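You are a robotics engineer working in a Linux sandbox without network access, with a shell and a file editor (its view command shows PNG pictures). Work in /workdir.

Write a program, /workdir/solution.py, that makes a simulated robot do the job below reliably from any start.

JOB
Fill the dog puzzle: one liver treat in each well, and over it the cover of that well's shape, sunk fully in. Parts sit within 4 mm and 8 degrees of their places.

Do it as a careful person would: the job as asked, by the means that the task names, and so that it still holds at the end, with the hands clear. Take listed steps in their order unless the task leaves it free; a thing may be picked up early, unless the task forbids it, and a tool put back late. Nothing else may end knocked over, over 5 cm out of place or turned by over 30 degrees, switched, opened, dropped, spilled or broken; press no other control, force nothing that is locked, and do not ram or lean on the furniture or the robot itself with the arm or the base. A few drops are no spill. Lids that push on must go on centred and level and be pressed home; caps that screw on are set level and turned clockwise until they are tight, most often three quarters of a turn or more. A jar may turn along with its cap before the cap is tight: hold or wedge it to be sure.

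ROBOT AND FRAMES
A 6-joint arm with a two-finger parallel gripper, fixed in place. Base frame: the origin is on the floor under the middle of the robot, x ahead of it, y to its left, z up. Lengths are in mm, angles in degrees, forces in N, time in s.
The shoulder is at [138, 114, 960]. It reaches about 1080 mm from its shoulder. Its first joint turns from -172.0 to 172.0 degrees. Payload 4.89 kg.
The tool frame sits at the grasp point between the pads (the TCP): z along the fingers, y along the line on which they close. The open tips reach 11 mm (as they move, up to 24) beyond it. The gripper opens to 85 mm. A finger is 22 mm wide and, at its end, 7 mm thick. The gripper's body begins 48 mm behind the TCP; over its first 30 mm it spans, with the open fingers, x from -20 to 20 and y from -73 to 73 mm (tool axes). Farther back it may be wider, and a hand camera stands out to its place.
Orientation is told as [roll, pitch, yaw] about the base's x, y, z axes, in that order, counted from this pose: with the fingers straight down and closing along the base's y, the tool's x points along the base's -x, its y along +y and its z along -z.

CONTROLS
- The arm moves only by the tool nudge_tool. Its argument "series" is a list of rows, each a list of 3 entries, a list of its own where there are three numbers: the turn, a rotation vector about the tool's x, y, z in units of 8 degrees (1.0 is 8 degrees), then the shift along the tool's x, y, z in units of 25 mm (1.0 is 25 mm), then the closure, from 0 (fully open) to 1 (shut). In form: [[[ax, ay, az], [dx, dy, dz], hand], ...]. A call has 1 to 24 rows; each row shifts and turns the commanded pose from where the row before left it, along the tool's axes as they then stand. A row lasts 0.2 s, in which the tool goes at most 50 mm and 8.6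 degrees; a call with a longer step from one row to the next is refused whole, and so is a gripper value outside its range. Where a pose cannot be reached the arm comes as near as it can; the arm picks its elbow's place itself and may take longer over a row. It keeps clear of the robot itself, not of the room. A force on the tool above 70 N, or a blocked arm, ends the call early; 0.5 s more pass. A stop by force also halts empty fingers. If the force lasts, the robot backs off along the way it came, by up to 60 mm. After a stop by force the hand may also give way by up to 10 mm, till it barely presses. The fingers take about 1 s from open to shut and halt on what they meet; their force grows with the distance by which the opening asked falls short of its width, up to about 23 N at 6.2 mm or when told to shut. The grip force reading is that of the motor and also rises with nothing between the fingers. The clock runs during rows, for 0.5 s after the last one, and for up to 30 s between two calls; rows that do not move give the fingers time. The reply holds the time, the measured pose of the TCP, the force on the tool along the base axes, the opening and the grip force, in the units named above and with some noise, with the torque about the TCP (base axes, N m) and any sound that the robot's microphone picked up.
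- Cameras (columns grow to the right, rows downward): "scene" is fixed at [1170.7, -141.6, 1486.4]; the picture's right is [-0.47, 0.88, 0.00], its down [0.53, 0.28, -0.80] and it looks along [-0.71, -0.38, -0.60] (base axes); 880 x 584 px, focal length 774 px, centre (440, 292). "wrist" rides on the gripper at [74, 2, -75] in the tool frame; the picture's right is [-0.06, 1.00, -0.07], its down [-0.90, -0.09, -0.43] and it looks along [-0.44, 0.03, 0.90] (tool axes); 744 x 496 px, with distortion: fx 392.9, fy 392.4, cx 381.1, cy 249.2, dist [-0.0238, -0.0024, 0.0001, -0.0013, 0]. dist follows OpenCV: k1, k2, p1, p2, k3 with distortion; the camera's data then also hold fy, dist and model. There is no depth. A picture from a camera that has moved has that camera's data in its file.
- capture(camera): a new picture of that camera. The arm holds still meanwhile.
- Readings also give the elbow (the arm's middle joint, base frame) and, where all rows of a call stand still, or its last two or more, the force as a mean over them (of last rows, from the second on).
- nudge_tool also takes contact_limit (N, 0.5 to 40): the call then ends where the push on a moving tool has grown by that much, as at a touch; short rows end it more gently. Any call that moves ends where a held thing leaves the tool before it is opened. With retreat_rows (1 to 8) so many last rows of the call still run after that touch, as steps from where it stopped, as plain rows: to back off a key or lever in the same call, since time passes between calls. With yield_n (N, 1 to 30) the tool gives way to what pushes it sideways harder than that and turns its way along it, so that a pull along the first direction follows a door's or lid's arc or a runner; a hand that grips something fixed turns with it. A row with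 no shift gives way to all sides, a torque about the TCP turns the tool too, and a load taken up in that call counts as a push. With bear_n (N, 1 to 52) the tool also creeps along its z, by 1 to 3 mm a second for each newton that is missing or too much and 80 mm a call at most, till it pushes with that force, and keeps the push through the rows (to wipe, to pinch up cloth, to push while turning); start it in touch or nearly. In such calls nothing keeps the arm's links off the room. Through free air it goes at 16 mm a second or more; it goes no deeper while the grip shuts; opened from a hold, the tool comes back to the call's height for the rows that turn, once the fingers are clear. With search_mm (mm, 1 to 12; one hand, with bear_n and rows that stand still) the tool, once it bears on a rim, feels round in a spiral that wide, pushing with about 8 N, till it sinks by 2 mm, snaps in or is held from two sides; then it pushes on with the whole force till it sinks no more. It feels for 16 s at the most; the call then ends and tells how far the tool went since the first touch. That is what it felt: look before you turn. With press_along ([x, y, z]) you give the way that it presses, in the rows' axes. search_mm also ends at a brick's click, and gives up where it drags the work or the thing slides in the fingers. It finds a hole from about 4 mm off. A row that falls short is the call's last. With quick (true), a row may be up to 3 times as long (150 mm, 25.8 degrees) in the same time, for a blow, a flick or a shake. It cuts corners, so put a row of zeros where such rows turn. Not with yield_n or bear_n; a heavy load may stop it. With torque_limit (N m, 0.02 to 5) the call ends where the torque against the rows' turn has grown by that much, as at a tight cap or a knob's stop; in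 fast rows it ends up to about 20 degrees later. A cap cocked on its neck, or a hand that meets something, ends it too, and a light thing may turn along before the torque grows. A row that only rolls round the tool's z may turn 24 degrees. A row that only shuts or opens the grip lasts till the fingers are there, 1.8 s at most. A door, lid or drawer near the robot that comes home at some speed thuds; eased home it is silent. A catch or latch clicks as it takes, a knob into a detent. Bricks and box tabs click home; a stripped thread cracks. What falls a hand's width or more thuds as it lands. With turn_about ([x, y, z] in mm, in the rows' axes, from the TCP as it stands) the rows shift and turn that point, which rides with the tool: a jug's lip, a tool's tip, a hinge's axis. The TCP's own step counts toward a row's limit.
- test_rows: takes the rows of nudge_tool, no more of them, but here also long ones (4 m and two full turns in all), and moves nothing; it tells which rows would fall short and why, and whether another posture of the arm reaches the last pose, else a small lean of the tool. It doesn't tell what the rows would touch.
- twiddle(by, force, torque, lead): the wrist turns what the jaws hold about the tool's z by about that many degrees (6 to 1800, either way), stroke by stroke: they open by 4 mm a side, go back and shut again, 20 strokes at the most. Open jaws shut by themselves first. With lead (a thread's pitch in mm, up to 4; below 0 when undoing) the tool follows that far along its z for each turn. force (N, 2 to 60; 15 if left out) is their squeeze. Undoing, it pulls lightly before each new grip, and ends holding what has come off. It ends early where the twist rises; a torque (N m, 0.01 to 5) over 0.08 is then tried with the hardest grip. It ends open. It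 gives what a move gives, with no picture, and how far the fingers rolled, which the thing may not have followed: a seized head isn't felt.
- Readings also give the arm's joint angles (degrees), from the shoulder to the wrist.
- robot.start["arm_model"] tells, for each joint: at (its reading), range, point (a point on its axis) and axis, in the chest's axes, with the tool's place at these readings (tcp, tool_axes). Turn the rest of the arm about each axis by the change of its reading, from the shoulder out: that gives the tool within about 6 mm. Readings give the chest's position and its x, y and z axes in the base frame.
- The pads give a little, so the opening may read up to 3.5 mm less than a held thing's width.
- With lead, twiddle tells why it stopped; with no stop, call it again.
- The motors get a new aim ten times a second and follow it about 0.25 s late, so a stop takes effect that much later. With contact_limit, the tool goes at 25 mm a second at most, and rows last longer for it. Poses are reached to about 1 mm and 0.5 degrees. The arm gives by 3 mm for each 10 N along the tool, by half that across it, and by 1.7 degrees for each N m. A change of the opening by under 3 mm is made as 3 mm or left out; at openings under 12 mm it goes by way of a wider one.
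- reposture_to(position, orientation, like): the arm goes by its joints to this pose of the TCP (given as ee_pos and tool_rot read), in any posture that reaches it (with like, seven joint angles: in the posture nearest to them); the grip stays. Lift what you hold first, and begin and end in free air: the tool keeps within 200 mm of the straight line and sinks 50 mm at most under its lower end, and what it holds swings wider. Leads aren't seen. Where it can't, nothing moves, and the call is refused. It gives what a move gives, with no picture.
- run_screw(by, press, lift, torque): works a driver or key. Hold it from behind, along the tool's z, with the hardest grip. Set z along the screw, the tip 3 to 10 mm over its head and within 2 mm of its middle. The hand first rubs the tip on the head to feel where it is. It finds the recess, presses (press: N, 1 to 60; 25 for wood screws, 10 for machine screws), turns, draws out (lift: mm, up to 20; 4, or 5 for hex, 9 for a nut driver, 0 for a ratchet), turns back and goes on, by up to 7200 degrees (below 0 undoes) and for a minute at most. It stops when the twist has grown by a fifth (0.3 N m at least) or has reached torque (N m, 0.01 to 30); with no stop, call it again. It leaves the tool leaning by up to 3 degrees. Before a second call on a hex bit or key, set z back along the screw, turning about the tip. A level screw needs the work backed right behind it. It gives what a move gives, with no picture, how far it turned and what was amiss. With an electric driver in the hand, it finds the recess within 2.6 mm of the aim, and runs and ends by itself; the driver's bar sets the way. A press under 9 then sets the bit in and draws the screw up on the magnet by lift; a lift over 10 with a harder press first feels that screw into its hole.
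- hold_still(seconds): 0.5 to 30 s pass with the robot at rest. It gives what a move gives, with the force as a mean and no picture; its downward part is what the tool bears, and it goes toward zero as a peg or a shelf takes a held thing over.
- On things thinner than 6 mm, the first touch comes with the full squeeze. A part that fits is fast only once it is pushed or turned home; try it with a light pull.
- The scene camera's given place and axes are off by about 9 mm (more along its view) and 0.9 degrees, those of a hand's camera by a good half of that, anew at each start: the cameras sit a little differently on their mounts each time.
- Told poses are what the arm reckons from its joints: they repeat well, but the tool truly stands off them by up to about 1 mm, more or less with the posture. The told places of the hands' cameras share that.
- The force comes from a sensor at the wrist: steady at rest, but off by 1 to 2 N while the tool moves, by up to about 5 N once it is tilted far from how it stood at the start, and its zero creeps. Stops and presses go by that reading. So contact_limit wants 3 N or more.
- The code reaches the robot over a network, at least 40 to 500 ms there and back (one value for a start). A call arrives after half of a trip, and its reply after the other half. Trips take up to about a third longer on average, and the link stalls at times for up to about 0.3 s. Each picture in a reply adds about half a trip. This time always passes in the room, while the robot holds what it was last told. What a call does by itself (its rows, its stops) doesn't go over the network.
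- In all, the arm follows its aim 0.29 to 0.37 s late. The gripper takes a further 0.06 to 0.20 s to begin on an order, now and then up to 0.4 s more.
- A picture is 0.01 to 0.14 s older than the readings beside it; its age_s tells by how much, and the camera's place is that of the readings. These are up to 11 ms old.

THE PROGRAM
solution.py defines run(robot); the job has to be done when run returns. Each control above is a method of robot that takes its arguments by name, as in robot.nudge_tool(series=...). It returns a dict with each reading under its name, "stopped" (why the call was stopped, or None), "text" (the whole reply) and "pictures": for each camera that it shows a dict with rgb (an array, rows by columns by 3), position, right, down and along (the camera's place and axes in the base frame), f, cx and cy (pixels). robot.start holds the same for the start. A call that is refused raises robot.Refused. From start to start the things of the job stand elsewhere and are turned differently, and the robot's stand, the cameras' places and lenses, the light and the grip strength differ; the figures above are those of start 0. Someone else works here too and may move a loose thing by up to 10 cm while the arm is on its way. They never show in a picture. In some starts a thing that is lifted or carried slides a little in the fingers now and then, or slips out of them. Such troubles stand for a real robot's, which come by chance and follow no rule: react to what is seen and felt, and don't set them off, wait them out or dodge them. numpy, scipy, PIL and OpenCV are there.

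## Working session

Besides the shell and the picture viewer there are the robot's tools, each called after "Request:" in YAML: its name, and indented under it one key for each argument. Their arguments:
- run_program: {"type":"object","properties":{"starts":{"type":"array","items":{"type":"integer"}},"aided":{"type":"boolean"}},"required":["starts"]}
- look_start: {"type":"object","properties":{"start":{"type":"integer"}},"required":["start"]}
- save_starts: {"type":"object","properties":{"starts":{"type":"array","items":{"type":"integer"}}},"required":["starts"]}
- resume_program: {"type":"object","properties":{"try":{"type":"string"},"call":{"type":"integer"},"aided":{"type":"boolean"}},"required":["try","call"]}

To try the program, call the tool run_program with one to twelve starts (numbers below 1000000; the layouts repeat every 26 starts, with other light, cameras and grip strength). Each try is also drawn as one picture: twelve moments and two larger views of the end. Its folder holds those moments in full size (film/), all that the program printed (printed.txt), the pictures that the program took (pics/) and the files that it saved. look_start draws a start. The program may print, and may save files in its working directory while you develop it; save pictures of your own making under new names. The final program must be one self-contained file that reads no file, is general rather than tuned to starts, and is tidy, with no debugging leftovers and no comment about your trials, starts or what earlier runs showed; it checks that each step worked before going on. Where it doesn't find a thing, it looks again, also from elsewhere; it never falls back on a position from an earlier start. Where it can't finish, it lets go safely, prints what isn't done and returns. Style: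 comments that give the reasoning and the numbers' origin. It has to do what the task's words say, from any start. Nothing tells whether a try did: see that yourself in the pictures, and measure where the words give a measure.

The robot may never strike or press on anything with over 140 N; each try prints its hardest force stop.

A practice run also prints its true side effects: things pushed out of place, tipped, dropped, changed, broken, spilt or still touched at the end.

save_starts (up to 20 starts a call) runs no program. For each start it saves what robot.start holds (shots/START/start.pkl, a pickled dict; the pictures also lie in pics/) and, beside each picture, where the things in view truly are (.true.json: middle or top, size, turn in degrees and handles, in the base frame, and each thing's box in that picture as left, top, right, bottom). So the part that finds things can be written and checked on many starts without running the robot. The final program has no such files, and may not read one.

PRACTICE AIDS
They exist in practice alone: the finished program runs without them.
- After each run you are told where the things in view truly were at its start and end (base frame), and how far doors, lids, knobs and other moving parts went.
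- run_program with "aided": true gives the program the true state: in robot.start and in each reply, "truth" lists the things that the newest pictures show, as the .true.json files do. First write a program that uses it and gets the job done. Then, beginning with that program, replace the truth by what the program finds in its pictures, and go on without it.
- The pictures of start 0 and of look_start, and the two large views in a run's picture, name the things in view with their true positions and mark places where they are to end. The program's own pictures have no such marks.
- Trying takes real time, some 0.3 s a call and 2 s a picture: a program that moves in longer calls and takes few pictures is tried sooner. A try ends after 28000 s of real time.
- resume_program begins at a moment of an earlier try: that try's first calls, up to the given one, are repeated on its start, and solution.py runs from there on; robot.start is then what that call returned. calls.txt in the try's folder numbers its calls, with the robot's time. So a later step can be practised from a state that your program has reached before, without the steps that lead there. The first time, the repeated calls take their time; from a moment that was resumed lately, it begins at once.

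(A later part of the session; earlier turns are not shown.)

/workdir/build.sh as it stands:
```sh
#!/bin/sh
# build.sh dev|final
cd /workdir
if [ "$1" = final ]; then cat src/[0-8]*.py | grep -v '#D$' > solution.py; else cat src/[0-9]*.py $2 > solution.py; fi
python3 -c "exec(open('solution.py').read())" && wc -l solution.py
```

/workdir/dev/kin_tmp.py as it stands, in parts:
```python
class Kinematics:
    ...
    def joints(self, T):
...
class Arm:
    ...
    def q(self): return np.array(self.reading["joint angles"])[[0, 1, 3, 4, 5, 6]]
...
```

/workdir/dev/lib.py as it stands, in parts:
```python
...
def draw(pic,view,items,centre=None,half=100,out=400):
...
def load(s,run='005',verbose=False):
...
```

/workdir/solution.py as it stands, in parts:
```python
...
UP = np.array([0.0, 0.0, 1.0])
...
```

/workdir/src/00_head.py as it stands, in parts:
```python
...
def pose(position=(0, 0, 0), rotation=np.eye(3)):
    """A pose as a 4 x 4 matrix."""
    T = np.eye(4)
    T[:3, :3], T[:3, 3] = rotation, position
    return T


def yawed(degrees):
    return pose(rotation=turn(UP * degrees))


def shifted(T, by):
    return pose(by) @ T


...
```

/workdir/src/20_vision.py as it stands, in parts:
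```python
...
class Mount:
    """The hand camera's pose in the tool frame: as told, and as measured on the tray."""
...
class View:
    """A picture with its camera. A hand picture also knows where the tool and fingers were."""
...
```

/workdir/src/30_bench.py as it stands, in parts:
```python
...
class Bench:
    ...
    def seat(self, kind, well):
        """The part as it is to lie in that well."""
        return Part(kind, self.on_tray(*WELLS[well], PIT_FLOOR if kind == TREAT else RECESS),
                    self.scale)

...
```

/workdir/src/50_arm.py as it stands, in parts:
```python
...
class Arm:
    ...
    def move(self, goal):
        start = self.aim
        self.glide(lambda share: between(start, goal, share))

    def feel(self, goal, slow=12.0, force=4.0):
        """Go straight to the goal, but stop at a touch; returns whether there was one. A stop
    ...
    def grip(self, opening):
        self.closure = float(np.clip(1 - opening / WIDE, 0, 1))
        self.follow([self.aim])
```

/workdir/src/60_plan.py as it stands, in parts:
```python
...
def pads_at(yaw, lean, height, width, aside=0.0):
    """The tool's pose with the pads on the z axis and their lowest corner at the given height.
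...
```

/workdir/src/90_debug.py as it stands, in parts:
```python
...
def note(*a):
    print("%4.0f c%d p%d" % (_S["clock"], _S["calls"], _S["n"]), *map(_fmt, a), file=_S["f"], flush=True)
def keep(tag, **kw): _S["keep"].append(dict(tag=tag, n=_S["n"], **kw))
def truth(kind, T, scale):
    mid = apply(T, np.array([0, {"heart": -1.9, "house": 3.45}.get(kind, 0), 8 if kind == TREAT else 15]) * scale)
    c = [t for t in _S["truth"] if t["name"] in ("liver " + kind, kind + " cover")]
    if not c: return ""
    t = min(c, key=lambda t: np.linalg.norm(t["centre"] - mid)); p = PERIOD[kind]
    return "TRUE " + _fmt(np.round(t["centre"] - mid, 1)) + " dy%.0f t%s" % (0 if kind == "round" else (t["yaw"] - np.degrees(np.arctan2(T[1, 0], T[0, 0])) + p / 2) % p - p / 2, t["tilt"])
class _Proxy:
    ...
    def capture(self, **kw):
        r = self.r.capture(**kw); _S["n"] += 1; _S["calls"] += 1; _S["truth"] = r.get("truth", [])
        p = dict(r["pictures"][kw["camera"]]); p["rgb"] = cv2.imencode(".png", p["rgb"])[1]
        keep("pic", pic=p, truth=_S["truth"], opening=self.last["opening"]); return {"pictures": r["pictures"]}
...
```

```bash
def told_pose(r): return pose(r['ee_pos'],Rotation.from_euler('xyz',r['tool_rot'],degrees=True).as_matrix()@DOWN)""")
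open(p,'w').write(s)
E
cd dev; cat > t_plan.py <<'E'
from lib import *
from multiprocessing import Pool
class R: pass
def job(s):
    told,true,P,sc,out=pickle.load(open(f'fit{s}.pkl','rb')); r=R(); r.start=pickle.load(open(f'/workdir/shots/{s}/start.pkl','rb'))
    j=Job(r); j.mount.true=true; b=j.bench; b.tray=P; b.scale=sc
    L=pickle.load(open(f'/workdir/runs/005_start{s}/log.pkl','rb'))
    tb=[t for t in L[1]['truth'] if t['name']=='treat board'][0]
    b.board=(pose(tb['centre'])@yawed(tb['yaw']),np.array(tb['size'][:2])/2)
    b.loose=[Part(k,T,sc) for k,T,_ in out]; b.claim(apply(P,TRAY.points*sc),30)
    for p in b.loose: b.claim(p.middle,45)
    txt=f'{s}'; t0=time.time()
    for kind,well in [(TREAT,w) for w in WELLS]+[(w,w) for w in WELLS]:
        p=[p for p in b.loose if p.kind==kind][0]; b.loose.remove(p)
        g=j.plan.grasp(p,well,[])
        if g is None: txt+=f' {kind} NONE|'; continue
        T=p.pose@g.tool; h=Part(kind,g.held,sc); c,D=j.plan.delivery(h,well)
        txt+=f' {kind[:3]} g{g.cost:.0f} l{angle(T[:3,2],-UP):.0f} r{j.plan.risk(T,g.width+SPARE):.0f}/{b.trespass(*j.plan.body(T,24)):.0f} d{c:.0f}'
        if c>REGRASP: txt+=f' P{j.plan.parking(h,j.plan.free_spot())[0]:.0f}'
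        txt+='|'
        if kind!=TREAT: b.covered.add(well)
    t1=time.time(); j.plan.viewpoint(j.mount,p.middle,190,-UP,6,like=T); t2=time.time(); j.plan.route(j.plan.above(T,20)); t3=time.time()
    return txt+f' {t1-t0:.1f}s {t2-t1:.2f} {t3-t2:.2f}'
for r in Pool(2).imap(job,range(1,13)): print(r)
E
python3 t_plan.py
```

```text
1 tre g0 l0 r0/0 d2| tre g10 l0 r0/0 d3| tre g3 l6 r0/0 d6| tre g0 l0 r0/0 d2| tre g0 l0 r0/0 d2| tre g10 l0 r5/0 d2| hou g29 l18 r5/3 d12| hea g10 l12 r8/6 d7| bon g5 l5 r0/0 d2| hex g-0 l0 r0/0 d0| rou g21 l43 r0/0 d13| squ g-0 l0 r0/0 d0| 3.2s 0.30 0.01
2 tre g0 l0 r0/0 d6| tre g0 l0 r0/0 d6| tre g0 l0 r0/0 d2| tre g0 l0 r0/0 d1| tre g12 l0 r3/0 d1| tre g0 l0 r0/0 d1| hou g10 l13 r6/4 d5| hea g10 l13 r4/3 d5| bon g-0 l13 r0/0 d1| hex g-0 l0 r0/0 d0| rou g14 l7 r0/0 d6| squ g14 l19 r0/0 d6| 4.7s 0.15 0.01
3 tre g10 l12 r9/6 d8| tre g34 l0 r0/0 d4| tre g0 l0 r0/0 d3| tre g0 l0 r0/0 d1| tre g34 l0 r9/0 d6| tre g12 l0 r6/0 d2| hou g10 l13 r6/4 d6| hea g5 l7 r8/6 d2| bon g-0 l20 r0/0 d1| hex g-0 l1 r2/1 d0| rou g14 l19 r0/0 d5| squ g-0 l1 r0/0 d1| 6.2s 0.28 0.01
4 tre g26 l18 r0/0 d11| tre g0 l0 r0/0 d9| tre g5 l6 r0/0 d13| tre g0 l0 r0/0 d2| tre g0 l0 r8/0 d2| tre g0 l0 r0/0 d2| hou g14 l19 r0/0 d7| hea g-0 l2 r0/0 d1| bon g5 l6 r0/0 d9| hex g5 l5 r13/9 d2| rou g18 l36 r0/0 d11| squ g5 l6 r10/7 d2| 4.4s 0.17 0.10
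5 tre g22 l0 r0/0 d1| tre g22 l0 r0/0 d6| tre g3 l6 r0/0 d10| tre g0 l0 r0/0 d1| tre g12 l0 r0/0 d1| tre g0 l0 r0/0 d1| hou g24 l31 r5/4 dinf P15| hea g-0 l1 r0/0 d2| bon g3 l5 r0/0 d8| hex g10 l13 r4/3 d4| rou g5 l7 r0/0 d2| squ g21 l43 r0/0 d13| 4.3s 0.12 0.02
6 tre g0 l0 r0/0 d3| tre g3 l6 r0/0 d8| tre g0 l0 r3/0 d8| tre g0 l0 r7/0 d2| tre g10 l0 r1/0 d3| tre g0 l0 r0/0 d1| hou g14 l17 r0/0 d85 P6| hea g5 l6 r12/8 d2| bon g-0 l14 r0/0 d0| hex g19 l14 r2/2 d7| rou g19 l10 r0/0 d7| squ g34 l26 r2/1 d13| 6.4s 0.13 0.01
7 tre g14 l18 r0/0 d10| tre g0 l0 r0/0 d7| tre g0 l0 r0/0 d3| tre g0 l0 r0/0 d1| tre g0 l0 r0/0 d2| tre g0 l0 r0/0 d2| hou g14 l19 r0/0 d7| hea g10 l13 r0/0 d6| bon g-0 l17 r0/0 d0| hex g10 l12 r7/5 d4| rou g-0 l2 r0/0 d0| squ g14 l19 r0/0 d6| 4.6s 0.14 0.01
8 tre g0 l0 r0/0 d3| tre g10 l0 r0/0 d4| tre g0 l0 r0/0 d6| tre g10 l0 r7/0 d3| tre g0 l0 r3/0 d2| tre g0 l0 r0/0 d2| hou g14 l17 r0/0 d6| hea g14 l18 r0/0 d8| bon g-0 l0 r0/0 d0| hex g10 l12 r7/5 d4| rou g-0 l1 r0/0 d0| squ g10 l13 r2/2 d4| 3.7s 0.14 0.02
9 tre g3 l6 r0/0 d5| tre g15 l30 r11/0 d14| tre g34 l0 r0/0 d3| tre g5 l6 r1/0 d4| tre g5 l6 r0/0 d4| tre g0 l0 r0/0 d2| hou g14 l18 r0/0 d8| hea g14 l19 r0/0 d8| bon g-0 l1 r0/0 d1| hex g-0 l1 r0/0 d0| rou g21 l43 r0/0 d13| squ g-0 l1 r0/0 d0| 4.1s 0.27 0.01
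10 tre g14 l18 r1/0 d10| tre g0 l0 r0/0 d6| tre g0 l0 r0/0 d3| tre g0 l0 r0/0 d1| tre g0 l0 r0/0 d2| tre g0 l0 r0/0 d1| hou g14 l18 r0/0 d6| hea g-0 l1 r0/0 d1| bon g-0 l1 r0/0 d0| hex g-0 l17 r0/0 d0| rou g-0 l2 r0/0 d0| squ g38 l25 r3/2 d16| 4.1s 0.14 0.01
11 tre g0 l0 r0/0 d6| tre g48 l18 r14/8 d10| tre g22 l0 r1/1 d2| tre g0 l0 r0/0 d1| tre g0 l0 r0/0 d1| tre g10 l0 r6/0 d1| hou g14 l19 r0/0 d8| hea g10 l13 r1/1 d4| bon g-0 l1 r0/0 d0| hex g-0 l1 r0/0 d0| rou g-0 l2 r0/0 d0| squ g-0 l0 r0/0 d0| 4.7s 0.21 0.01
12 tre g14 l18 r1/0 d10| tre g0 l0 r0/0 d6| tre g3 l6 r3/0 d4| tre g0 l0 r0/0 d1| tre g0 l0 r0/0 d2| tre g34 l0 r0/0 d1| hou g14 l20 r0/0 d8| hea g10 l12 r3/2 d4| bon g-0 l17 r0/0 d1| hex g-0 l2 r0/0 d0| rou g-0 l1 r0/0 d0| squ g15 l31 r0/0 d10| 4.1s 0.13 0.01
```

```bash
cd /workdir && ./build.sh dev
```

```text
1432 solution.py
```

Request:
run_program:
  starts: [0,1]
  aided: true

```text
start 0: the program ran to its end; ended at 695 s after 327 calls; force stops 0; side effects: none; picture: runs/008_start0/film.png
truly, at the start (base frame, mm): dog puzzle middle [459.0, -620.0, 791.0], turned -176.0 degrees; liver treat middle [733.0, -516.0, 770.0], turned 49.0 degrees; liver treat middle [402.0, -485.0, 782.0], turned -93.0 degrees; liver treat middle [659.0, -642.0, 782.0], turned -118.0 degrees; liver treat middle [506.0, -432.0, 770.0], turned -144.0 degrees; liver treat middle [210.0, -562.0, 770.0], turned -70.0 degrees; liver treat middle [381.0, -510.0, 782.0], turned -36.0 degrees; bone cover middle [279.0, -395.0, 777.0], turned 47.0 degrees; heart cover middle [643.0, -405.0, 777.0], turned 94.0 degrees; house cover middle [462.0, -753.0, 777.0], turned -176.0 degrees; square cover middle [695.0, -730.0, 785.0], turned 96.0 degrees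; round cover middle [247.0, -631.0, 790.0], turned -27.0 degrees; hexagon cover middle [727.0, -447.0, 777.0], turned 24.0 degrees
truly, at the end (base frame, mm): dog puzzle middle [459.0, -620.0, 791.0], turned -176.0 degrees; bone cover middle [542.0, -655.0, 816.0], turned 3.0 degrees; heart cover middle [461.0, -658.0, 816.0], turned -177.0 degrees; house cover middle [381.0, -669.0, 816.0], turned -177.0 degrees; square cover middle [536.0, -575.0, 816.0], turned 94.0 degrees; round cover middle [456.0, -581.0, 816.0], turned -5.0 degrees; hexagon cover middle [376.0, -586.0, 816.0], turned -56.0 degrees; treat board middle [467.0, -585.0, 767.0], turned 180.0 degrees; glass water bottle middle [853.0, -706.0, 925.0], turned -106.0 degrees; wire bail middle [853.0, -706.0, 1082.0], turned to 0.0 degrees (shut 0.0, open 115.0); bottle stopper middle [853.0, -706.0, 1087.0], turned -106.0 degrees; glass globe vase middle [818.0, -945.0, 877.0], turned -149.0 degrees; beach stone middle [758.0, -1002.0, 893.0], turned 112.0 degrees; orange half middle [121.0, -619.0, 787.0], turned -108.0 degrees
truly, parts that move: wire bail turns from 0 (shut) to 115 (open) degrees: 0 at the start, 0 to 0 on the way, 0 at the end

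start 1: the program ran to its end; ended at 476 s after 280 calls; force stops 0; side effects: puzzle treat0 broken; puzzle treat2 broken; puzzle treat3 broken; puzzle treat5 broken; picture: runs/008_start1/film.png
truly, at the start (base frame, mm): dog puzzle middle [665.0, -590.0, 789.0], turned -171.0 degrees; liver treat middle [836.0, -470.0, 781.0], turned 139.0 degrees; liver treat middle [578.0, -430.0, 769.0], turned -175.0 degrees; liver treat middle [647.0, -480.0, 781.0], turned -179.0 degrees; liver treat middle [402.0, -644.0, 781.0], turned 124.0 degrees; liver treat middle [554.0, -456.0, 781.0], turned 16.0 degrees; liver treat middle [697.0, -422.0, 769.0], turned -9.0 degrees; bone cover middle [401.0, -418.0, 776.0], turned -44.0 degrees; heart cover middle [922.0, -429.0, 776.0], turned 110.0 degrees; house cover middle [462.0, -739.0, 782.0], turned -179.0 degrees; square cover middle [432.0, -557.0, 788.0], turned 116.0 degrees; round cover middle [878.0, -683.0, 788.0], turned -88.0 degrees; hexagon cover middle [763.0, -393.0, 776.0], turned -56.0 degrees
truly, at the end (base frame, mm): dog puzzle middle [665.0, -590.0, 789.0], turned -171.0 degrees; bone cover middle [744.0, -615.0, 813.0], turned 9.0 degrees; heart cover middle [671.0, -625.0, 813.0], turned -172.0 degrees; house cover middle [597.0, -642.0, 813.0], turned -171.0 degrees; square cover middle [734.0, -542.0, 813.0], turned 99.0 degrees; round cover middle [659.0, -553.0, 813.0], turned -88.0 degrees; hexagon cover middle [585.0, -565.0, 813.0], turned -51.0 degrees; treat board middle [647.0, -573.0, 767.0], turned -176.0 degrees; glass water bottle middle [1007.0, -702.0, 917.0], turned -126.0 degrees; wire bail middle [1007.0, -702.0, 1067.0], turned to 0.0 degrees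 (shut 0.0, open 115.0); bottle stopper middle [1007.0, -702.0, 1072.0], turned -126.0 degrees; orange half middle [295.0, -630.0, 787.0], turned -32.0 degrees; orange half middle [263.0, -570.0, 787.0], turned -32.0 degrees; fruit plate middle [262.0, -609.0, 771.0], turned -32.0 degrees
truly, parts that move: wire bail turns from 0 (shut) to 115 (open) degrees: 0 at the start, 0 to 0 on the way, 0 at the end
```

```bash
cd /workdir; cat runs/008_start1/log.txt | cut -c1-210 | head -90; head -c 1500 runs/008_start1/calls.txt; ls runs/008_start1
```

```text
   5 c2 p1 spot 0.72
  28 c13 p6 tray <664.7 -589.9 805.7 y-171.4 t0.0> 1.00 [0.85 0.88 0.88 0.86 0.87 0.85] <1.5 5.1 -0.0 y-0.3 t0.6>
  47 c25 p12 survey [<647.6 -572.9 772.9 y-176.4 t0.0> [254.00 132.00]] [house 0.60 <461.9 -731.2 769.3 y-178.9 t17.6>] [heart 0.71 <920.0 -430.1 762.3 y110.3 t1.1>] [bone 0.65 <401.3 -417.9 760.0 y136.0 t0.3>]
  62 c27 p13 part treat 0.88 0.92 <647.1 -480.9 773.1 y1.3 t0.1> TRUE [-0.10 0.90 -0.10] dy-0 t0
  65 c29 p14 part treat 0.89 0.92 <647.1 -480.8 773.4 y1.5 t0.2> TRUE [-0.10 0.90 -0.40] dy-1 t0
  65 c29 p14 grip 0.00 <647.1 -480.9 804.7 y91.5 t0.2> [-49.54 47.12 73.91 120.88 89.87 38.94] 0.00
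  74 c34 p14 shut 11.20 [-0.40 0.40 1.50]
  76 c35 p14 deliver house 2.35 <596.4 -637.5 825.2 y98.6 t0.0>
  79 c37 p15 held 0.68 <0.0 0.2 -0.7 y-0.0 t0.1> TRUE [-0.10 0.20 -0.40] dy0 t0
  79 c37 p15 track 0.57 <0.2 0.7 0.0 y0.0 t0.0>
  81 c39 p16 held 0.54 <0.0 0.0 -0.2 y-0.0 t0.0> TRUE [-0.40 0.20 -0.00] dy0 t0
  81 c39 p16 track 0.81 <-0.1 -0.2 -0.1 y-0.0 t0.0>
  85 c41 p16 drop False <0.2 0.3 14.1 y180.0 t0.3>
  92 c46 p17 result TRUE [-0.50 -0.90 -0.70] dy0 t0
  95 c48 p18 part treat 0.90 0.82 <836.5 -470.1 773.0 y48.3 t0.0> TRUE [-0.50 0.10 0.10] dy1 t0
  97 c50 p19 part treat 0.90 0.82 <836.4 -470.0 773.0 y48.5 t0.0> TRUE [-0.40 0.00 0.00] dy0 t0
  97 c50 p19 grip 0.00 <836.5 -470.0 804.3 y138.5 t0.0> [-39.67 73.37 21.78 95.12 90.00 1.80] 0.00
 107 c55 p19 shut 11.20 [0.20 0.70 1.20]
 108 c56 p19 deliver heart 6.68 <670.3 -626.9 831.1 y98.6 t0.0>
 111 c58 p20 held 0.68 <0.0 -0.2 0.1 y-0.0 t0.0> TRUE [0.30 0.40 0.70] dy-1 t11
 111 c58 p20 track 0.87 <-0.2 -0.0 -0.0 y0.0 t0.0>
 113 c60 p21 held 0.57 <-0.0 -0.0 -0.1 y-0.0 t0.0> TRUE [0.40 0.40 -0.40] dy0 t0
 113 c60 p21 track 0.88 <-0.1 -0.2 -0.1 y-0.0 t0.0>
 117 c62 p21 drop False <-0.5 -0.0 20.5 y180.0 t0.2>
 124 c67 p22 result TRUE [0.40 0.60 -0.60] dy0 t0
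 127 c69 p23 part treat 0.84 0.92 <553.8 -456.7 773.0 y106.0 t0.1> TRUE [0.20 0.70 -0.00] dy-0 t0
 129 c71 p24 part treat 0.88 0.91 <553.8 -456.6 773.4 y106.0 t0.2> TRUE [0.20 0.60 -0.40] dy0 t0
 129 c71 p24 grip 4.80 <553.7 -456.0 805.0 y106.0 t5.9> [-53.41 36.14 96.75 138.32 92.23 20.49] 0.00
 139 c76 p24 shut 12.70 [0.10 0.30 0.90]
 140 c77 p24 deliver bone 4.48 <744.3 -614.8 824.2 y98.6 t6.0>
 143 c79 p25 held 0.74 <0.0 -0.0 -0.5 y0.0 t0.0> TRUE [0.50 0.10 0.00] dy1 t11
 143 c79 p25 track 0.68 <-0.2 -0.0 0.3 y0.1 t0.0>
 145 c81 p26 held 0.69 <-0.1 -0.0 -0.2 y-0.0 t0.0> TRUE [-0.50 0.30 0.20] dy0 t1
 145 c81 p26 track 0.87 <-0.1 0.1 -0.5 y-0.1 t0.0>
 150 c83 p26 drop False <0.2 -0.1 14.3 y-89.9 t0.1>
 156 c88 p27 result TRUE [-0.70 -1.50 -0.50] dy-3 t0
 159 c90 p28 part treat 0.81 0.95 <402.8 -644.0 772.9 y123.5 t0.1> TRUE [-0.80 0.00 0.10] dy0 t0
 162 c92 p29 part treat 0.85 0.93 <402.7 -644.0 773.1 y-146.1 t0.1> TRUE [-0.70 0.10 -0.10] dy0 t0
 162 c92 p29 grip 0.00 <402.7 -644.1 804.4 y123.9 t0.1> [-72.61 43.64 80.66 124.24 89.89 -16.47] 0.81
 172 c97 p29 shut 11.60 [0.30 -0.20 1.00]
 173 c98 p29 deliver hexagon 2.14 <585.9 -564.9 823.8 y-171.4 t0.0>
 177 c100 p30 held 0.64 <0.0 -0.1 -0.1 y0.0 t0.0> TRUE [-0.60 -0.20 0.40] dy0 t0
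 177 c100 p30 track 0.91 <0.4 -0.6 0.2 y0.0 t0.0>
 179 c102 p31 held 0.70 <0.0 -0.1 -0.1 y-0.0 t0.0> TRUE [-0.10 0.40 -0.30] dy0 t0
 179 c102 p31 track 0.65 <0.1 0.1 -0.0 y0.1 t0.0>
 183 c104 p31 drop False <-0.4 0.2 13.3 y89.9 t0.1>
 190 c109 p32 result TRUE [0.70 -0.40 -0.60] dy1 t0
 195 c111 p33 part treat 0.75 0.93 <578.5 -430.5 761.2 y2.4 t0.1> TRUE [-0.50 0.50 -0.10] dy3 t90
 197 c113 p34 part treat 0.74 0.93 <578.5 -430.2 760.4 y2.7 t0.0> TRUE [-0.50 0.20 0.60] dy2 t90
 197 c113 p34 grip 0.00 <578.5 -430.2 791.8 y92.7 t0.0> [-51.17 38.61 92.58 131.15 89.97 36.09] 5.34
 207 c118 p34 shut 12.30 [-0.30 0.30 0.90]
 208 c119 p34 deliver round 2.20 <659.1 -553.3 824.9 y98.7 t0.0>
 211 c121 p35 held 0.80 <0.0 -0.2 0.2 y0.0 t0.0> TRUE [-0.10 0.60 0.30] dy20 t90
 211 c121 p35 track 0.88 <-0.1 0.3 0.2 y-0.1 t0.0>
 213 c123 p36 held 0.70 <0.0 0.0 -0.1 y-0.0 t0.0> TRUE [-0.30 0.30 0.30] dy20 t90
 213 c123 p36 track 0.89 <0.1 0.0 -0.1 y0.0 t0.0>
 217 c125 p36 drop False <-0.1 -0.4 14.5 y-180.0 t0.1>
 224 c130 p37 result TRUE [-1.20 1.60 -0.60] dy4 t90
 226 c132 p38 part treat 0.76 0.92 <697.1 -422.8 761.1 y81.5 t0.1> TRUE [-0.10 0.80 -0.10] dy-0 t90
 229 c134 p39 part treat 0.73 0.95 <697.1 -422.6 760.8 y81.6 t0.1> TRUE [-0.10 0.60 0.30] dy-1 t90
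 229 c134 p39 grip 10.00 <697.8 -417.6 792.1 y81.6 t0.1> [-43.35 48.43 73.57 121.97 89.95 55.07] 0.11
 238 c139 p39 shut 12.00 [0.20 -0.10 0.80]
 240 c140 p39 deliver square 2.43 <732.3 -537.5 825.0 y98.7 t0.0>
 242 c142 p40 held 0.80 <-0.0 -0.0 -0.2 y-0.0 t0.0> TRUE [-0.20 0.90 0.40] dy1 t92
 242 c142 p40 track 0.89 <-0.4 -0.2 0.1 y-0.0 t0.0>
 244 c144 p41 held 0.75 <-0.0 -0.0 -0.2 y-0.0 t0.0> TRUE [0.20 0.50 0.40] dy0 t90
 244 c144 p41 track 0.69 <0.1 0.0 0.0 y0.0 t0.0>
 248 c146 p41 drop False <0.4 0.2 14.2 y-90.0 t0.1>
 255 c151 p42 result TRUE [-0.40 0.20 -0.80] dy1 t90
 259 c153 p43 part house 0.65 1.00 <461.4 -731.3 769.6 y-178.9 t17.3> TRUE [0.30 0.00 -0.90] dy-0 t17
 262 c155 p44 part house 0.65 0.99 <461.4 -731.5 769.1 y-178.9 t16.9> TRUE [0.30 0.20 -0.40] dy-0 t17
 262 c155 p44 grip 28.80 <462.0 -738.3 809.2 y91.4 t19.1> [-68.54 52.27 70.58 140.63 97.13 19.09] 1.55
 273 c160 p44 shut 15.60 [-0.10 0.20 0.30]
 274 c161 p44 deliver house 10.84 <596.0 -632.4 838.2 y98.6 t36.0>
 277 c163 p45 held 0.64 <-0.3 -1.3 -0.7 y-0.1 t3.1> TRUE [0.10 -0.00 0.20] dy0 t36
 277 c163 p45 track 0.48 <0.4 0.7 0.0 y-0.0 t0.0>
 280 c165 p46 held 0.62 <0.0 -0.4 -0.0 y-0.0 t0.3> TRUE [-0.60 -0.10 -0.30] dy0 t3
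 280 c165 p46 track 0.49 <-0.1 -0.1 0.7 y0.0 t0.0>
 284 c167 p46 sink True <0.1 0.2 0.1 y-0.0 t0.3> [-0.80 -0.10 -0.30]
 293 c173 p47 result TRUE [-0.00 -0.40 -0.60] dy0 t0
 297 c175 p48 part heart 0.76 0.96 <920.2 -430.0 762.2 y110.4 t1.0> TRUE [0.30 0.40 -1.10] dy-0 t0
 299 c177 p49 part heart 0.74 0.96 <920.2 -430.1 762.0 y110.5 t0.8> TRUE [0.20 0.40 -0.90] dy-0 t0
 299 c177 p49 grip 9.60 <918.2 -429.9 802.1 y170.4 t12.8> [-36.13 75.66 21.20 108.23 84.12 -26.00] 9.83
 310 c182 p49 shut 15.60 [0.20 0.30 0.80]
 312 c183 p49 deliver heart 7.31 <669.8 -628.3 838.8 y-111.3 t12.0>
 315 c185 p50 held 0.74 <0.2 0.1 -1.3 y0.6 t2.0> TRUE [0.10 0.20 -0.30] dy0 t13
 315 c185 p50 track 0.88 <-0.3 -0.7 -0.6 y0.0 t0.0>
 318 c187 p51 held 0.72 <-0.0 -0.1 -0.5 y0.1 t0.5> TRUE [-0.20 -0.60 0.30] dy-1 t1
 318 c187 p51 track 0.84 <0.1 -0.0 -0.3 y-0.0 t0.0>
 322 c189 p51 sink True <-0.8 -0.1 0.2 y0.2 t0.2> [0.60 0.70 1.30]
1 5.1 s nudge_tool
2 5.2 s capture
3 9.8 s nudge_tool
4 9.8 s capture
5 13.6 s nudge_tool
6 13.6 s capture
7 19.4 s nudge_tool
8 20.7 s nudge_tool
9 20.8 s capture
10 24.5 s nudge_tool
11 24.6 s capture
12 28.3 s nudge_tool
13 28.4 s capture
14 31.6 s nudge_tool
15 31.7 s capture
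16 34.6 s nudge_tool
17 34.7 s capture
18 38.8 s nudge_tool
19 38.8 s capture
20 41.2 s nudge_tool
21 41.2 s capture
22 43.8 s nudge_tool
23 43.9 s capture
24 46.8 s nudge_tool
25 46.9 s capture
26 62.5 s nudge_tool
27 62.6 s capture
28 64.8 s nudge_tool
29 64.8 s capture
30 67.2 s nudge_tool
31 68.7 s nudge_tool
32 70.8 s nudge_tool
33 73.1 s nudge_tool
34 74.5 s nudge_tool
35 76.2 s nudge_tool
36 79.0 s nudge_tool
37 79.1 s capture
38 81.0 s nudge_tool
39 81.0 s capture
40 82.5 s nudge_tool
41 85.2 s nudge_tool
42 86.3 s nudge_tool
43 87.8 s nudge_tool
44 89.5 s nudge_tool
45 91.5 s nudge_tool
46 91.6 s capture
47 95.0 s nudge_tool
48 95.0 s capture
49 97.2 s nudge_tool
50 97.3 s capture
51 99.4 s nudge_tool
52 101.0 s nudge_tool
53 103.1 s nudge_tool
54 105.4 s nudge_tool
55 106.7 s nudge_tool
56 108.4 s nudge_tool
57 111.4 s nudge_tool
58 111.4 s capture
59 113.3 s nudge_tool
60 113.3 s capture
61 114.6 s nudge_tool
62 117.1 s nudge_tool
63 118.4 s nudge_tool
64 119.9 s nudge_tool
65 121.6 s nudge_tool
66 123.6 s nudge_tool
67 123.6 s capture
68 126.7 s nudge_tool
69 126.8 s capture
70 129.0 s nudge_tool
71 129.1 s capture
72 131.4 s nudge_tool
73 132.9 s nudge_tool
74 135.1 s nudge_tool
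75 137.4calls.txt
film
film.png
keep.pkl
log.txt
pics
printed.txt
solution.py
```

```bash
cd /workdir && grep -E "shut|SETB|STOP|result|drop|sink|END" runs/008_start0/log.txt | cut -c1-230
```

```text
  91 c34 p14 shut 15.20 [-0.30 -1.10 0.80]
 105 c41 p16 drop False <0.5 -0.1 20.9 y-89.9 t0.2>
 113 c46 p17 result TRUE [0.80 -0.50 -0.20] dy-2 t0
 134 c55 p19 shut 15.50 [0.30 -1.40 0.50]
 148 c62 p21 drop False <-0.3 -0.1 21.2 y-179.9 t0.3>
 156 c67 p22 result TRUE [1.70 0.60 -0.20] dy4 t0
 177 c76 p24 shut 14.50 [-0.20 -0.10 0.90]
 190 c83 p26 drop False <-0.6 0.0 16.5 y-179.9 t0.1>
 198 c88 p27 result TRUE [1.50 0.80 0.00] dy0 t0
 218 c97 p29 shut 15.80 [-0.30 -0.50 0.40]
 231 c104 p31 drop False <-0.1 0.5 13.1 y-90.2 t0.3>
 239 c109 p32 result TRUE [3.00 -0.50 -0.10] dy-12 t90
 263 c118 p34 shut 14.50 [-0.50 0.60 0.90]
 276 c125 p36 drop False <-0.0 0.3 15.9 y179.9 t0.3>
 284 c130 p37 result TRUE [0.70 -0.40 -0.20] dy-2 t0
 303 c139 p39 shut 14.50 [-0.20 0.00 0.50]
 316 c146 p41 drop False <-0.0 -0.1 12.5 y-179.8 t0.3>
 324 c151 p42 result TRUE [0.50 -0.40 0.10] dy-9 t90
 344 c160 p44 shut 16.80 [0.60 0.10 -0.10]
 357 c167 p46 sink True <-0.2 1.1 -0.3 y-0.1 t0.3> [0.50 0.40 0.20]
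 366 c173 p47 result TRUE [0.70 -0.50 0.80] dy-1 t0
 387 c182 p49 shut 16.80 [-0.40 -0.40 0.90]
 402 c189 p51 sink True <-0.4 0.4 1.2 y-0.2 t0.3> [-0.50 -0.40 0.50]
 410 c194 p52 result TRUE [0.70 -0.50 0.90] dy-1 t0
 434 c205 p55 shut 16.80 [-0.90 0.10 0.10]
 449 c212 p57 sink True <-0.6 -0.2 0.5 y-179.9 t0.1> [-1.00 0.20 0.40]
 457 c217 p58 result TRUE [1.40 -0.40 0.60] dy-1 t0
 478 c226 p60 shut 16.80 [-1.20 0.20 0.30]
 482 c228 p60 STOP stopped in row 5: the held thing left the tool; the commanded pose is now the measured one [637.10 -502.00 898.60] 0.00
 482 c228 p60 SETBACK a move was cut short (stopped in row 5: the held thing left the tool; the commanded pose is now the measured one) 0.00
 540 c250 p68 shut 16.80 [-1.30 0.70 0.10]
 555 c257 p70 sink True <-0.1 -0.1 1.3 y119.8 t0.1> [-0.60 1.20 1.30]
 563 c262 p71 result TRUE [0.50 -0.20 0.70] dy0 t0
 586 c271 p73 shut 16.80 [-0.30 0.90 0.60]
 599 c278 p75 sink True <-0.2 1.1 -0.3 y179.9 t0.3> [-0.40 0.60 0.60]
 607 c283 p76 result TRUE [0.60 -0.40 0.70] dy0 t0
 626 c292 p78 shut 16.80 [0.30 0.90 1.20]
 640 c299 p80 sink True <-0.5 -1.6 7.7 y180.0 t0.3> [1.40 3.10 1.40]
 640 c299 p80 SETBACK the cover caught on the rim 16.80
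 673 c315 p82 shut 16.80 [-0.70 0.10 0.40]
 686 c322 p84 sink True <0.2 0.0 -0.1 y-180.0 t0.3> [-0.30 0.60 0.20]
 695 c327 p85 result TRUE [0.10 0.90 1.10] dy0 t0
 695 c327 p85 END 702.89 81.46
```

```bash
cd /workdir
cat > dev/x_grip.py <<'E'

def _run(robot):
    a=Arm(robot); T=[t for t in robot.start['truth'] if t['name']=='liver treat']; tr=robot.start['truth'][0]; w=16*tr['size'][0]/240
    note('w',w)
    for t,d in zip(T,(0,.6,1.2,1.8,2.5,3.5)):
        best=None
        for k in range(4):
            G=pose([*t['centre'][:2],t['foot_top_z'][0]])@pads_at(t['yaw']+90*k,0,7.5,w); q=a.kinematics.joints(shifted(G,50*UP))
            if q is not None and (best is None or abs(np.cos(np.radians(t['yaw']+90*k)))+abs(q[5])/1e3<best[0]): best=(abs(np.cos(np.radians(t['yaw']+90*k)))+abs(q[5])/1e3,G)
        if best is None: continue
        G=best[1]; a.move(shifted(G,60*UP)); a.grip(w+8); note('open',a.opening-w-8); a.feel(G); a.grip(w-d); r=a.reading
        note('ask',d,'squeeze',w-a.opening,'F',r['gripper_force'],r['ft_force'])
        a.move(shifted(G,50*UP)); note('  lifted',w-a.opening,a.reading['gripper_force'])
        robot.capture(camera='wrist'); note('  ',truth(TREAT,pose(np.array(t['centre'])+42*UP)@yawed(t['yaw']),1))
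        a.feel(G); note('  down',w-a.opening,a.reading['gripper_force']); a.grip(w+5); a.move(shifted(G,60*UP))
    for o in (16,15.5,15,14.5,14,15,15,15):
        a.grip(24); a.grip(o); note('empty',o,a.opening,a.reading['gripper_force'])
E
./build.sh dev dev/x_grip.py
```

```text
1449 solution.py
```

Request:
run_program:
  starts: [0,1]
  aided: true

```text
start 0: the program ran to its end; ended at 151 s after 70 calls; force stops 0; side effects: none; picture: runs/009_start0/film.png
truly, at the start (base frame, mm): dog puzzle middle [459.0, -620.0, 791.0], turned -176.0 degrees; liver treat middle [733.0, -516.0, 770.0], turned 49.0 degrees; liver treat middle [402.0, -485.0, 782.0], turned -93.0 degrees; liver treat middle [659.0, -642.0, 782.0], turned -118.0 degrees; liver treat middle [506.0, -432.0, 770.0], turned -144.0 degrees; liver treat middle [210.0, -562.0, 770.0], turned -70.0 degrees; liver treat middle [381.0, -510.0, 782.0], turned -36.0 degrees; bone cover middle [279.0, -395.0, 777.0], turned 47.0 degrees; heart cover middle [643.0, -405.0, 777.0], turned 94.0 degrees; house cover middle [462.0, -753.0, 777.0], turned -176.0 degrees; square cover middle [695.0, -730.0, 785.0], turned 96.0 degrees; round cover middle [247.0, -631.0, 790.0], turned -27.0 degrees; hexagon cover middle [727.0, -447.0, 777.0], turned 24.0 degrees
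truly, at the end (base frame, mm): dog puzzle middle [459.0, -620.0, 791.0], turned -176.0 degrees; liver treat middle [733.0, -517.0, 770.0], turned 49.0 degrees; liver treat middle [403.0, -485.0, 782.0], turned -93.0 degrees; liver treat middle [660.0, -642.0, 782.0], turned -118.0 degrees; liver treat middle [506.0, -432.0, 770.0], turned 46.0 degrees; liver treat middle [211.0, -562.0, 770.0], turned -70.0 degrees; liver treat middle [381.0, -511.0, 782.0], turned -36.0 degrees; bone cover middle [279.0, -395.0, 777.0], turned 47.0 degrees; heart cover middle [643.0, -405.0, 777.0], turned 94.0 degrees; house cover middle [462.0, -753.0, 777.0], turned -176.0 degrees; square cover middle [695.0, -730.0, 785.0], turned 96.0 degrees; round cover middle [247.0, -631.0, 790.0], turned -27.0 degrees; hexagon cover middle [727.0, -447.0, 777.0], turned 24.0 degrees; treat board middle [467.0, -585.0, 767.0], turned 180.0 degrees; fruit plate middle [85.0, -627.0, 771.0], turned -108.0 degrees; orange half middle [59.0, -599.0, 787.0], turned -108.0 degrees
truly, parts that move: wire bail turns from 0 (shut) to 115 (open) degrees: 0 at the start, 0 to 0 on the way, 0 at the end

start 1: the program ran to its end; ended at 68 s after 32 calls; force stops 0; side effects: none; picture: runs/009_start1/film.png
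truly, at the start (base frame, mm): dog puzzle middle [665.0, -590.0, 789.0], turned -171.0 degrees; liver treat middle [836.0, -470.0, 781.0], turned 139.0 degrees; liver treat middle [578.0, -430.0, 769.0], turned -175.0 degrees; liver treat middle [647.0, -480.0, 781.0], turned -179.0 degrees; liver treat middle [402.0, -644.0, 781.0], turned 124.0 degrees; liver treat middle [554.0, -456.0, 781.0], turned 16.0 degrees; liver treat middle [697.0, -422.0, 769.0], turned -9.0 degrees; bone cover middle [401.0, -418.0, 776.0], turned -44.0 degrees; heart cover middle [922.0, -429.0, 776.0], turned 110.0 degrees; house cover middle [462.0, -739.0, 782.0], turned -179.0 degrees; square cover middle [432.0, -557.0, 788.0], turned 116.0 degrees; round cover middle [878.0, -683.0, 788.0], turned -88.0 degrees; hexagon cover middle [763.0, -393.0, 776.0], turned -56.0 degrees
truly, at the end (base frame, mm): dog puzzle middle [665.0, -590.0, 789.0], turned -171.0 degrees; liver treat middle [835.0, -470.0, 781.0], turned 139.0 degrees; liver treat middle [578.0, -429.0, 769.0], turned -1.0 degrees; liver treat middle [648.0, -480.0, 781.0], turned -179.0 degrees; liver treat middle [404.0, -646.0, 781.0], turned 130.0 degrees; liver treat middle [554.0, -456.0, 781.0], turned 16.0 degrees; liver treat middle [697.0, -422.0, 769.0], turned -9.0 degrees; bone cover middle [401.0, -418.0, 776.0], turned -44.0 degrees; heart cover middle [922.0, -429.0, 776.0], turned 110.0 degrees; house cover middle [462.0, -739.0, 782.0], turned -179.0 degrees; square cover middle [432.0, -557.0, 788.0], turned 116.0 degrees; round cover middle [878.0, -683.0, 788.0], turned -88.0 degrees; hexagon cover middle [763.0, -393.0, 776.0], turned -56.0 degrees; orange half middle [295.0, -630.0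, 787.0], turned -32.0 degrees; fruit plate middle [262.0, -609.0, 771.0], turned -32.0 degrees; orange half middle [263.0, -570.0, 787.0], turned -32.0 degrees
truly, parts that move: wire bail turns from 0 (shut) to 115 (open) degrees: 0 at the start, 0 to 0 on the way, 0 at the end
^^^^^^^^^^^^^
  File "solution.py", line 931, in move
    self.glide(lambda share: between(start, goal, share))
    ~~~~~~~~~~^^^^^^^^^^^^^^^^^^^^^^^^^^^^^^^^^^^^^^^^^^^
  File "solution.py", line 927, in glide
    raise Setback(f"a move was cut short ({stopped})")
<run_path>.Setback: a move was cut short (stopped in row 4: the held thing left the tool; the commanded pose is now the measured one)
```

```bash
cd /workdir && cat runs/009_start0/log.txt runs/009_start1/log.txt | cut -d' ' -f5- | cut -c1-150
```

```text
c0 p0 w 17.13
c2 p0 open 0.57
p0 ask 0 squeeze -0.37 F 0.00 [-0.40 -0.30 0.50]
p0   lifted -0.37 0.20
p1    TRUE [0.00 0.00 -50.00] dy-0 t0
p1   down -0.37 0.10
p1 open 0.57
p1 ask 0.60 squeeze 0.33 F 0.90 [-0.10 -0.30 0.30]
p1   lifted 0.33 1.30
p2    TRUE [0.00 0.00 -1.00] dy-0 t0
p2   down -0.07 0.90
p2 open -0.33
p2 ask 1.20 squeeze 0.33 F 2.00 [0.10 -0.30 0.50]
p2   lifted 0.33 1.50
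p3    TRUE [1.00 0.00 0.00] dy0 t0
p3   down 0.33 2.10
p3 open -0.33
p3 ask 1.80 squeeze 0.63 F 8.80 [0.30 -0.20 0.60]
p3   lifted 0.33 3.30
p4    TRUE [0.00 1.00 -1.00] dy-39 t90
p4   down 0.33 3.30
p4 open 0.57
p4 ask 2.50 squeeze 0.33 F 4.70 [0.00 -0.10 0.30]
p4   lifted 0.33 4.00
p5    TRUE [1.00 0.00 0.00] dy0 t90
  down 0.33 4.00
open -0.03
ask 3.50 squeeze 0.63 F 8.00 [-0.30 -0.40 -0.30]
  lifted 0.63 8.70
   TRUE [0.00 -1.00 0.00] dy0 t0
  down 0.63 8.20
empty 16 15.80 0.10
empty 15.50 15.80 0.00
empty 15 14.90 0.00
empty 14.50 14.90 0.00
empty 14 13.90 0.00
empty 15 14.90 0.10
empty 15 14.90 0.20
empty 15 14.90 0.10
END 123.99 0.80
c0 p0 w 16.00
c2 p0 open 0.10
p0 ask 0 squeeze 0.00 F 0.40 [-0.10 0.90 0.70]
p0   lifted 0.00 0.20
p1    TRUE [-1.00 0.00 0.00] dy0 t0
p1   down 0.00 0.10
p1 open 0.10
p1 ask 0.60 squeeze 0.40 F 2.00 [-0.20 0.70 1.10]
p1   lifted 0.40 1.40
p2    TRUE [0.00 0.00 -1.00] dy4 t90
p2   down 0.40 1.90
p2 open -0.30
p2 ask 1.20 squeeze 0.40 F 2.70 [-0.10 0.30 0.50]
p2   lifted 0.40 2.70
p3    TRUE [0.00 0.00 0.00] dy0 t0
p3   down 0.40 3.00
p3 open 0.40
p3 ask 1.80 squeeze 0.80 F 3.20 [0.00 0.10 0.90]
p3 STOP stopped in row 4: the held thing left the tool; the commanded pose is now the measured one [402.10 -644.60 846.40] 14.40
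p3 CRASH Traceback (most recent call last):
line 1430, in run
try: _run(_Proxy(robot))
     ~~~~^^^^^^^^^^^^^^^
line 1445, in _run
a.move(shifted(G,50*UP)); note('  lifted',w-a.opening,a.reading['gripper_force'])
~~~~~~^^^^^^^^^^^^^^^^^^
line 931, in move
self.glide(lambda share: between(start, goal, share))
~~~~~~~~~~^^^^^^^^^^^^^^^^^^^^^^^^^^^^^^^^^^^^^^^^^^^
line 927, in glide
raise Setback(f"a move was cut short ({stopped})")
cut short (stopped in row 4: the held thing left the tool; the commanded pose is now the measured one)

p3 END 59.94 0.55
```

```bash
cd /workdir/dev && cat >> lib.py <<'E'
def loadrun(name):
    K=pickle.load(open(f'/workdir/runs/{name}/keep.pkl','rb')); c=[k for k in K if k['tag']=='cal'][-1]
    m=Mount(c['told']); m.true=c['true']; P={k['n']:k for k in K if k['tag']=='pic'}
    def get(n):
        p=dict(P[n]['pic']); p['rgb']=cv2.imdecode(p['rgb'],-1); return p,View(p,m,P[n]['opening'])
    b=Bench(np.array([60,0,960.])); b.tray=c['tray']; b.scale=c['scale']
    return K,b,get
def sheet(ims,n,name='a'):
    ims=ims+[ims[0]*0]*(-len(ims)%n); cv2.imwrite(f'/workdir/pics/{name}.png',np.vstack([np.hstack(ims[i:i+n]) for i in range(0,len(ims),n)]))
E
cat > t_pit.py <<'E'
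from lib import *
ims=[]
for r in sys.argv[1:]:
    K,b,get=loadrun(r)
    for sel in (lambda k:k['tag']=='well' and not k['last'] and not k['filled'], lambda k:k['tag']=='after' and k['kind']==TREAT, lambda k:k['tag']=='well' and not k['last'] and k['filled']):
        for k in [k for k in K if sel(k)][:6]:
            p,v=get(k['n']); b.tray=k['tray']; p['rgb']=np.clip(p['rgb']*1.5,0,255)
            ims.append(draw(p,v,[],b.seat(TREAT,k['well']).middle,50,200))
sheet(ims,6)
E
python3 t_pit.py 008_start0 008_start1
```

```text
(no output)
```

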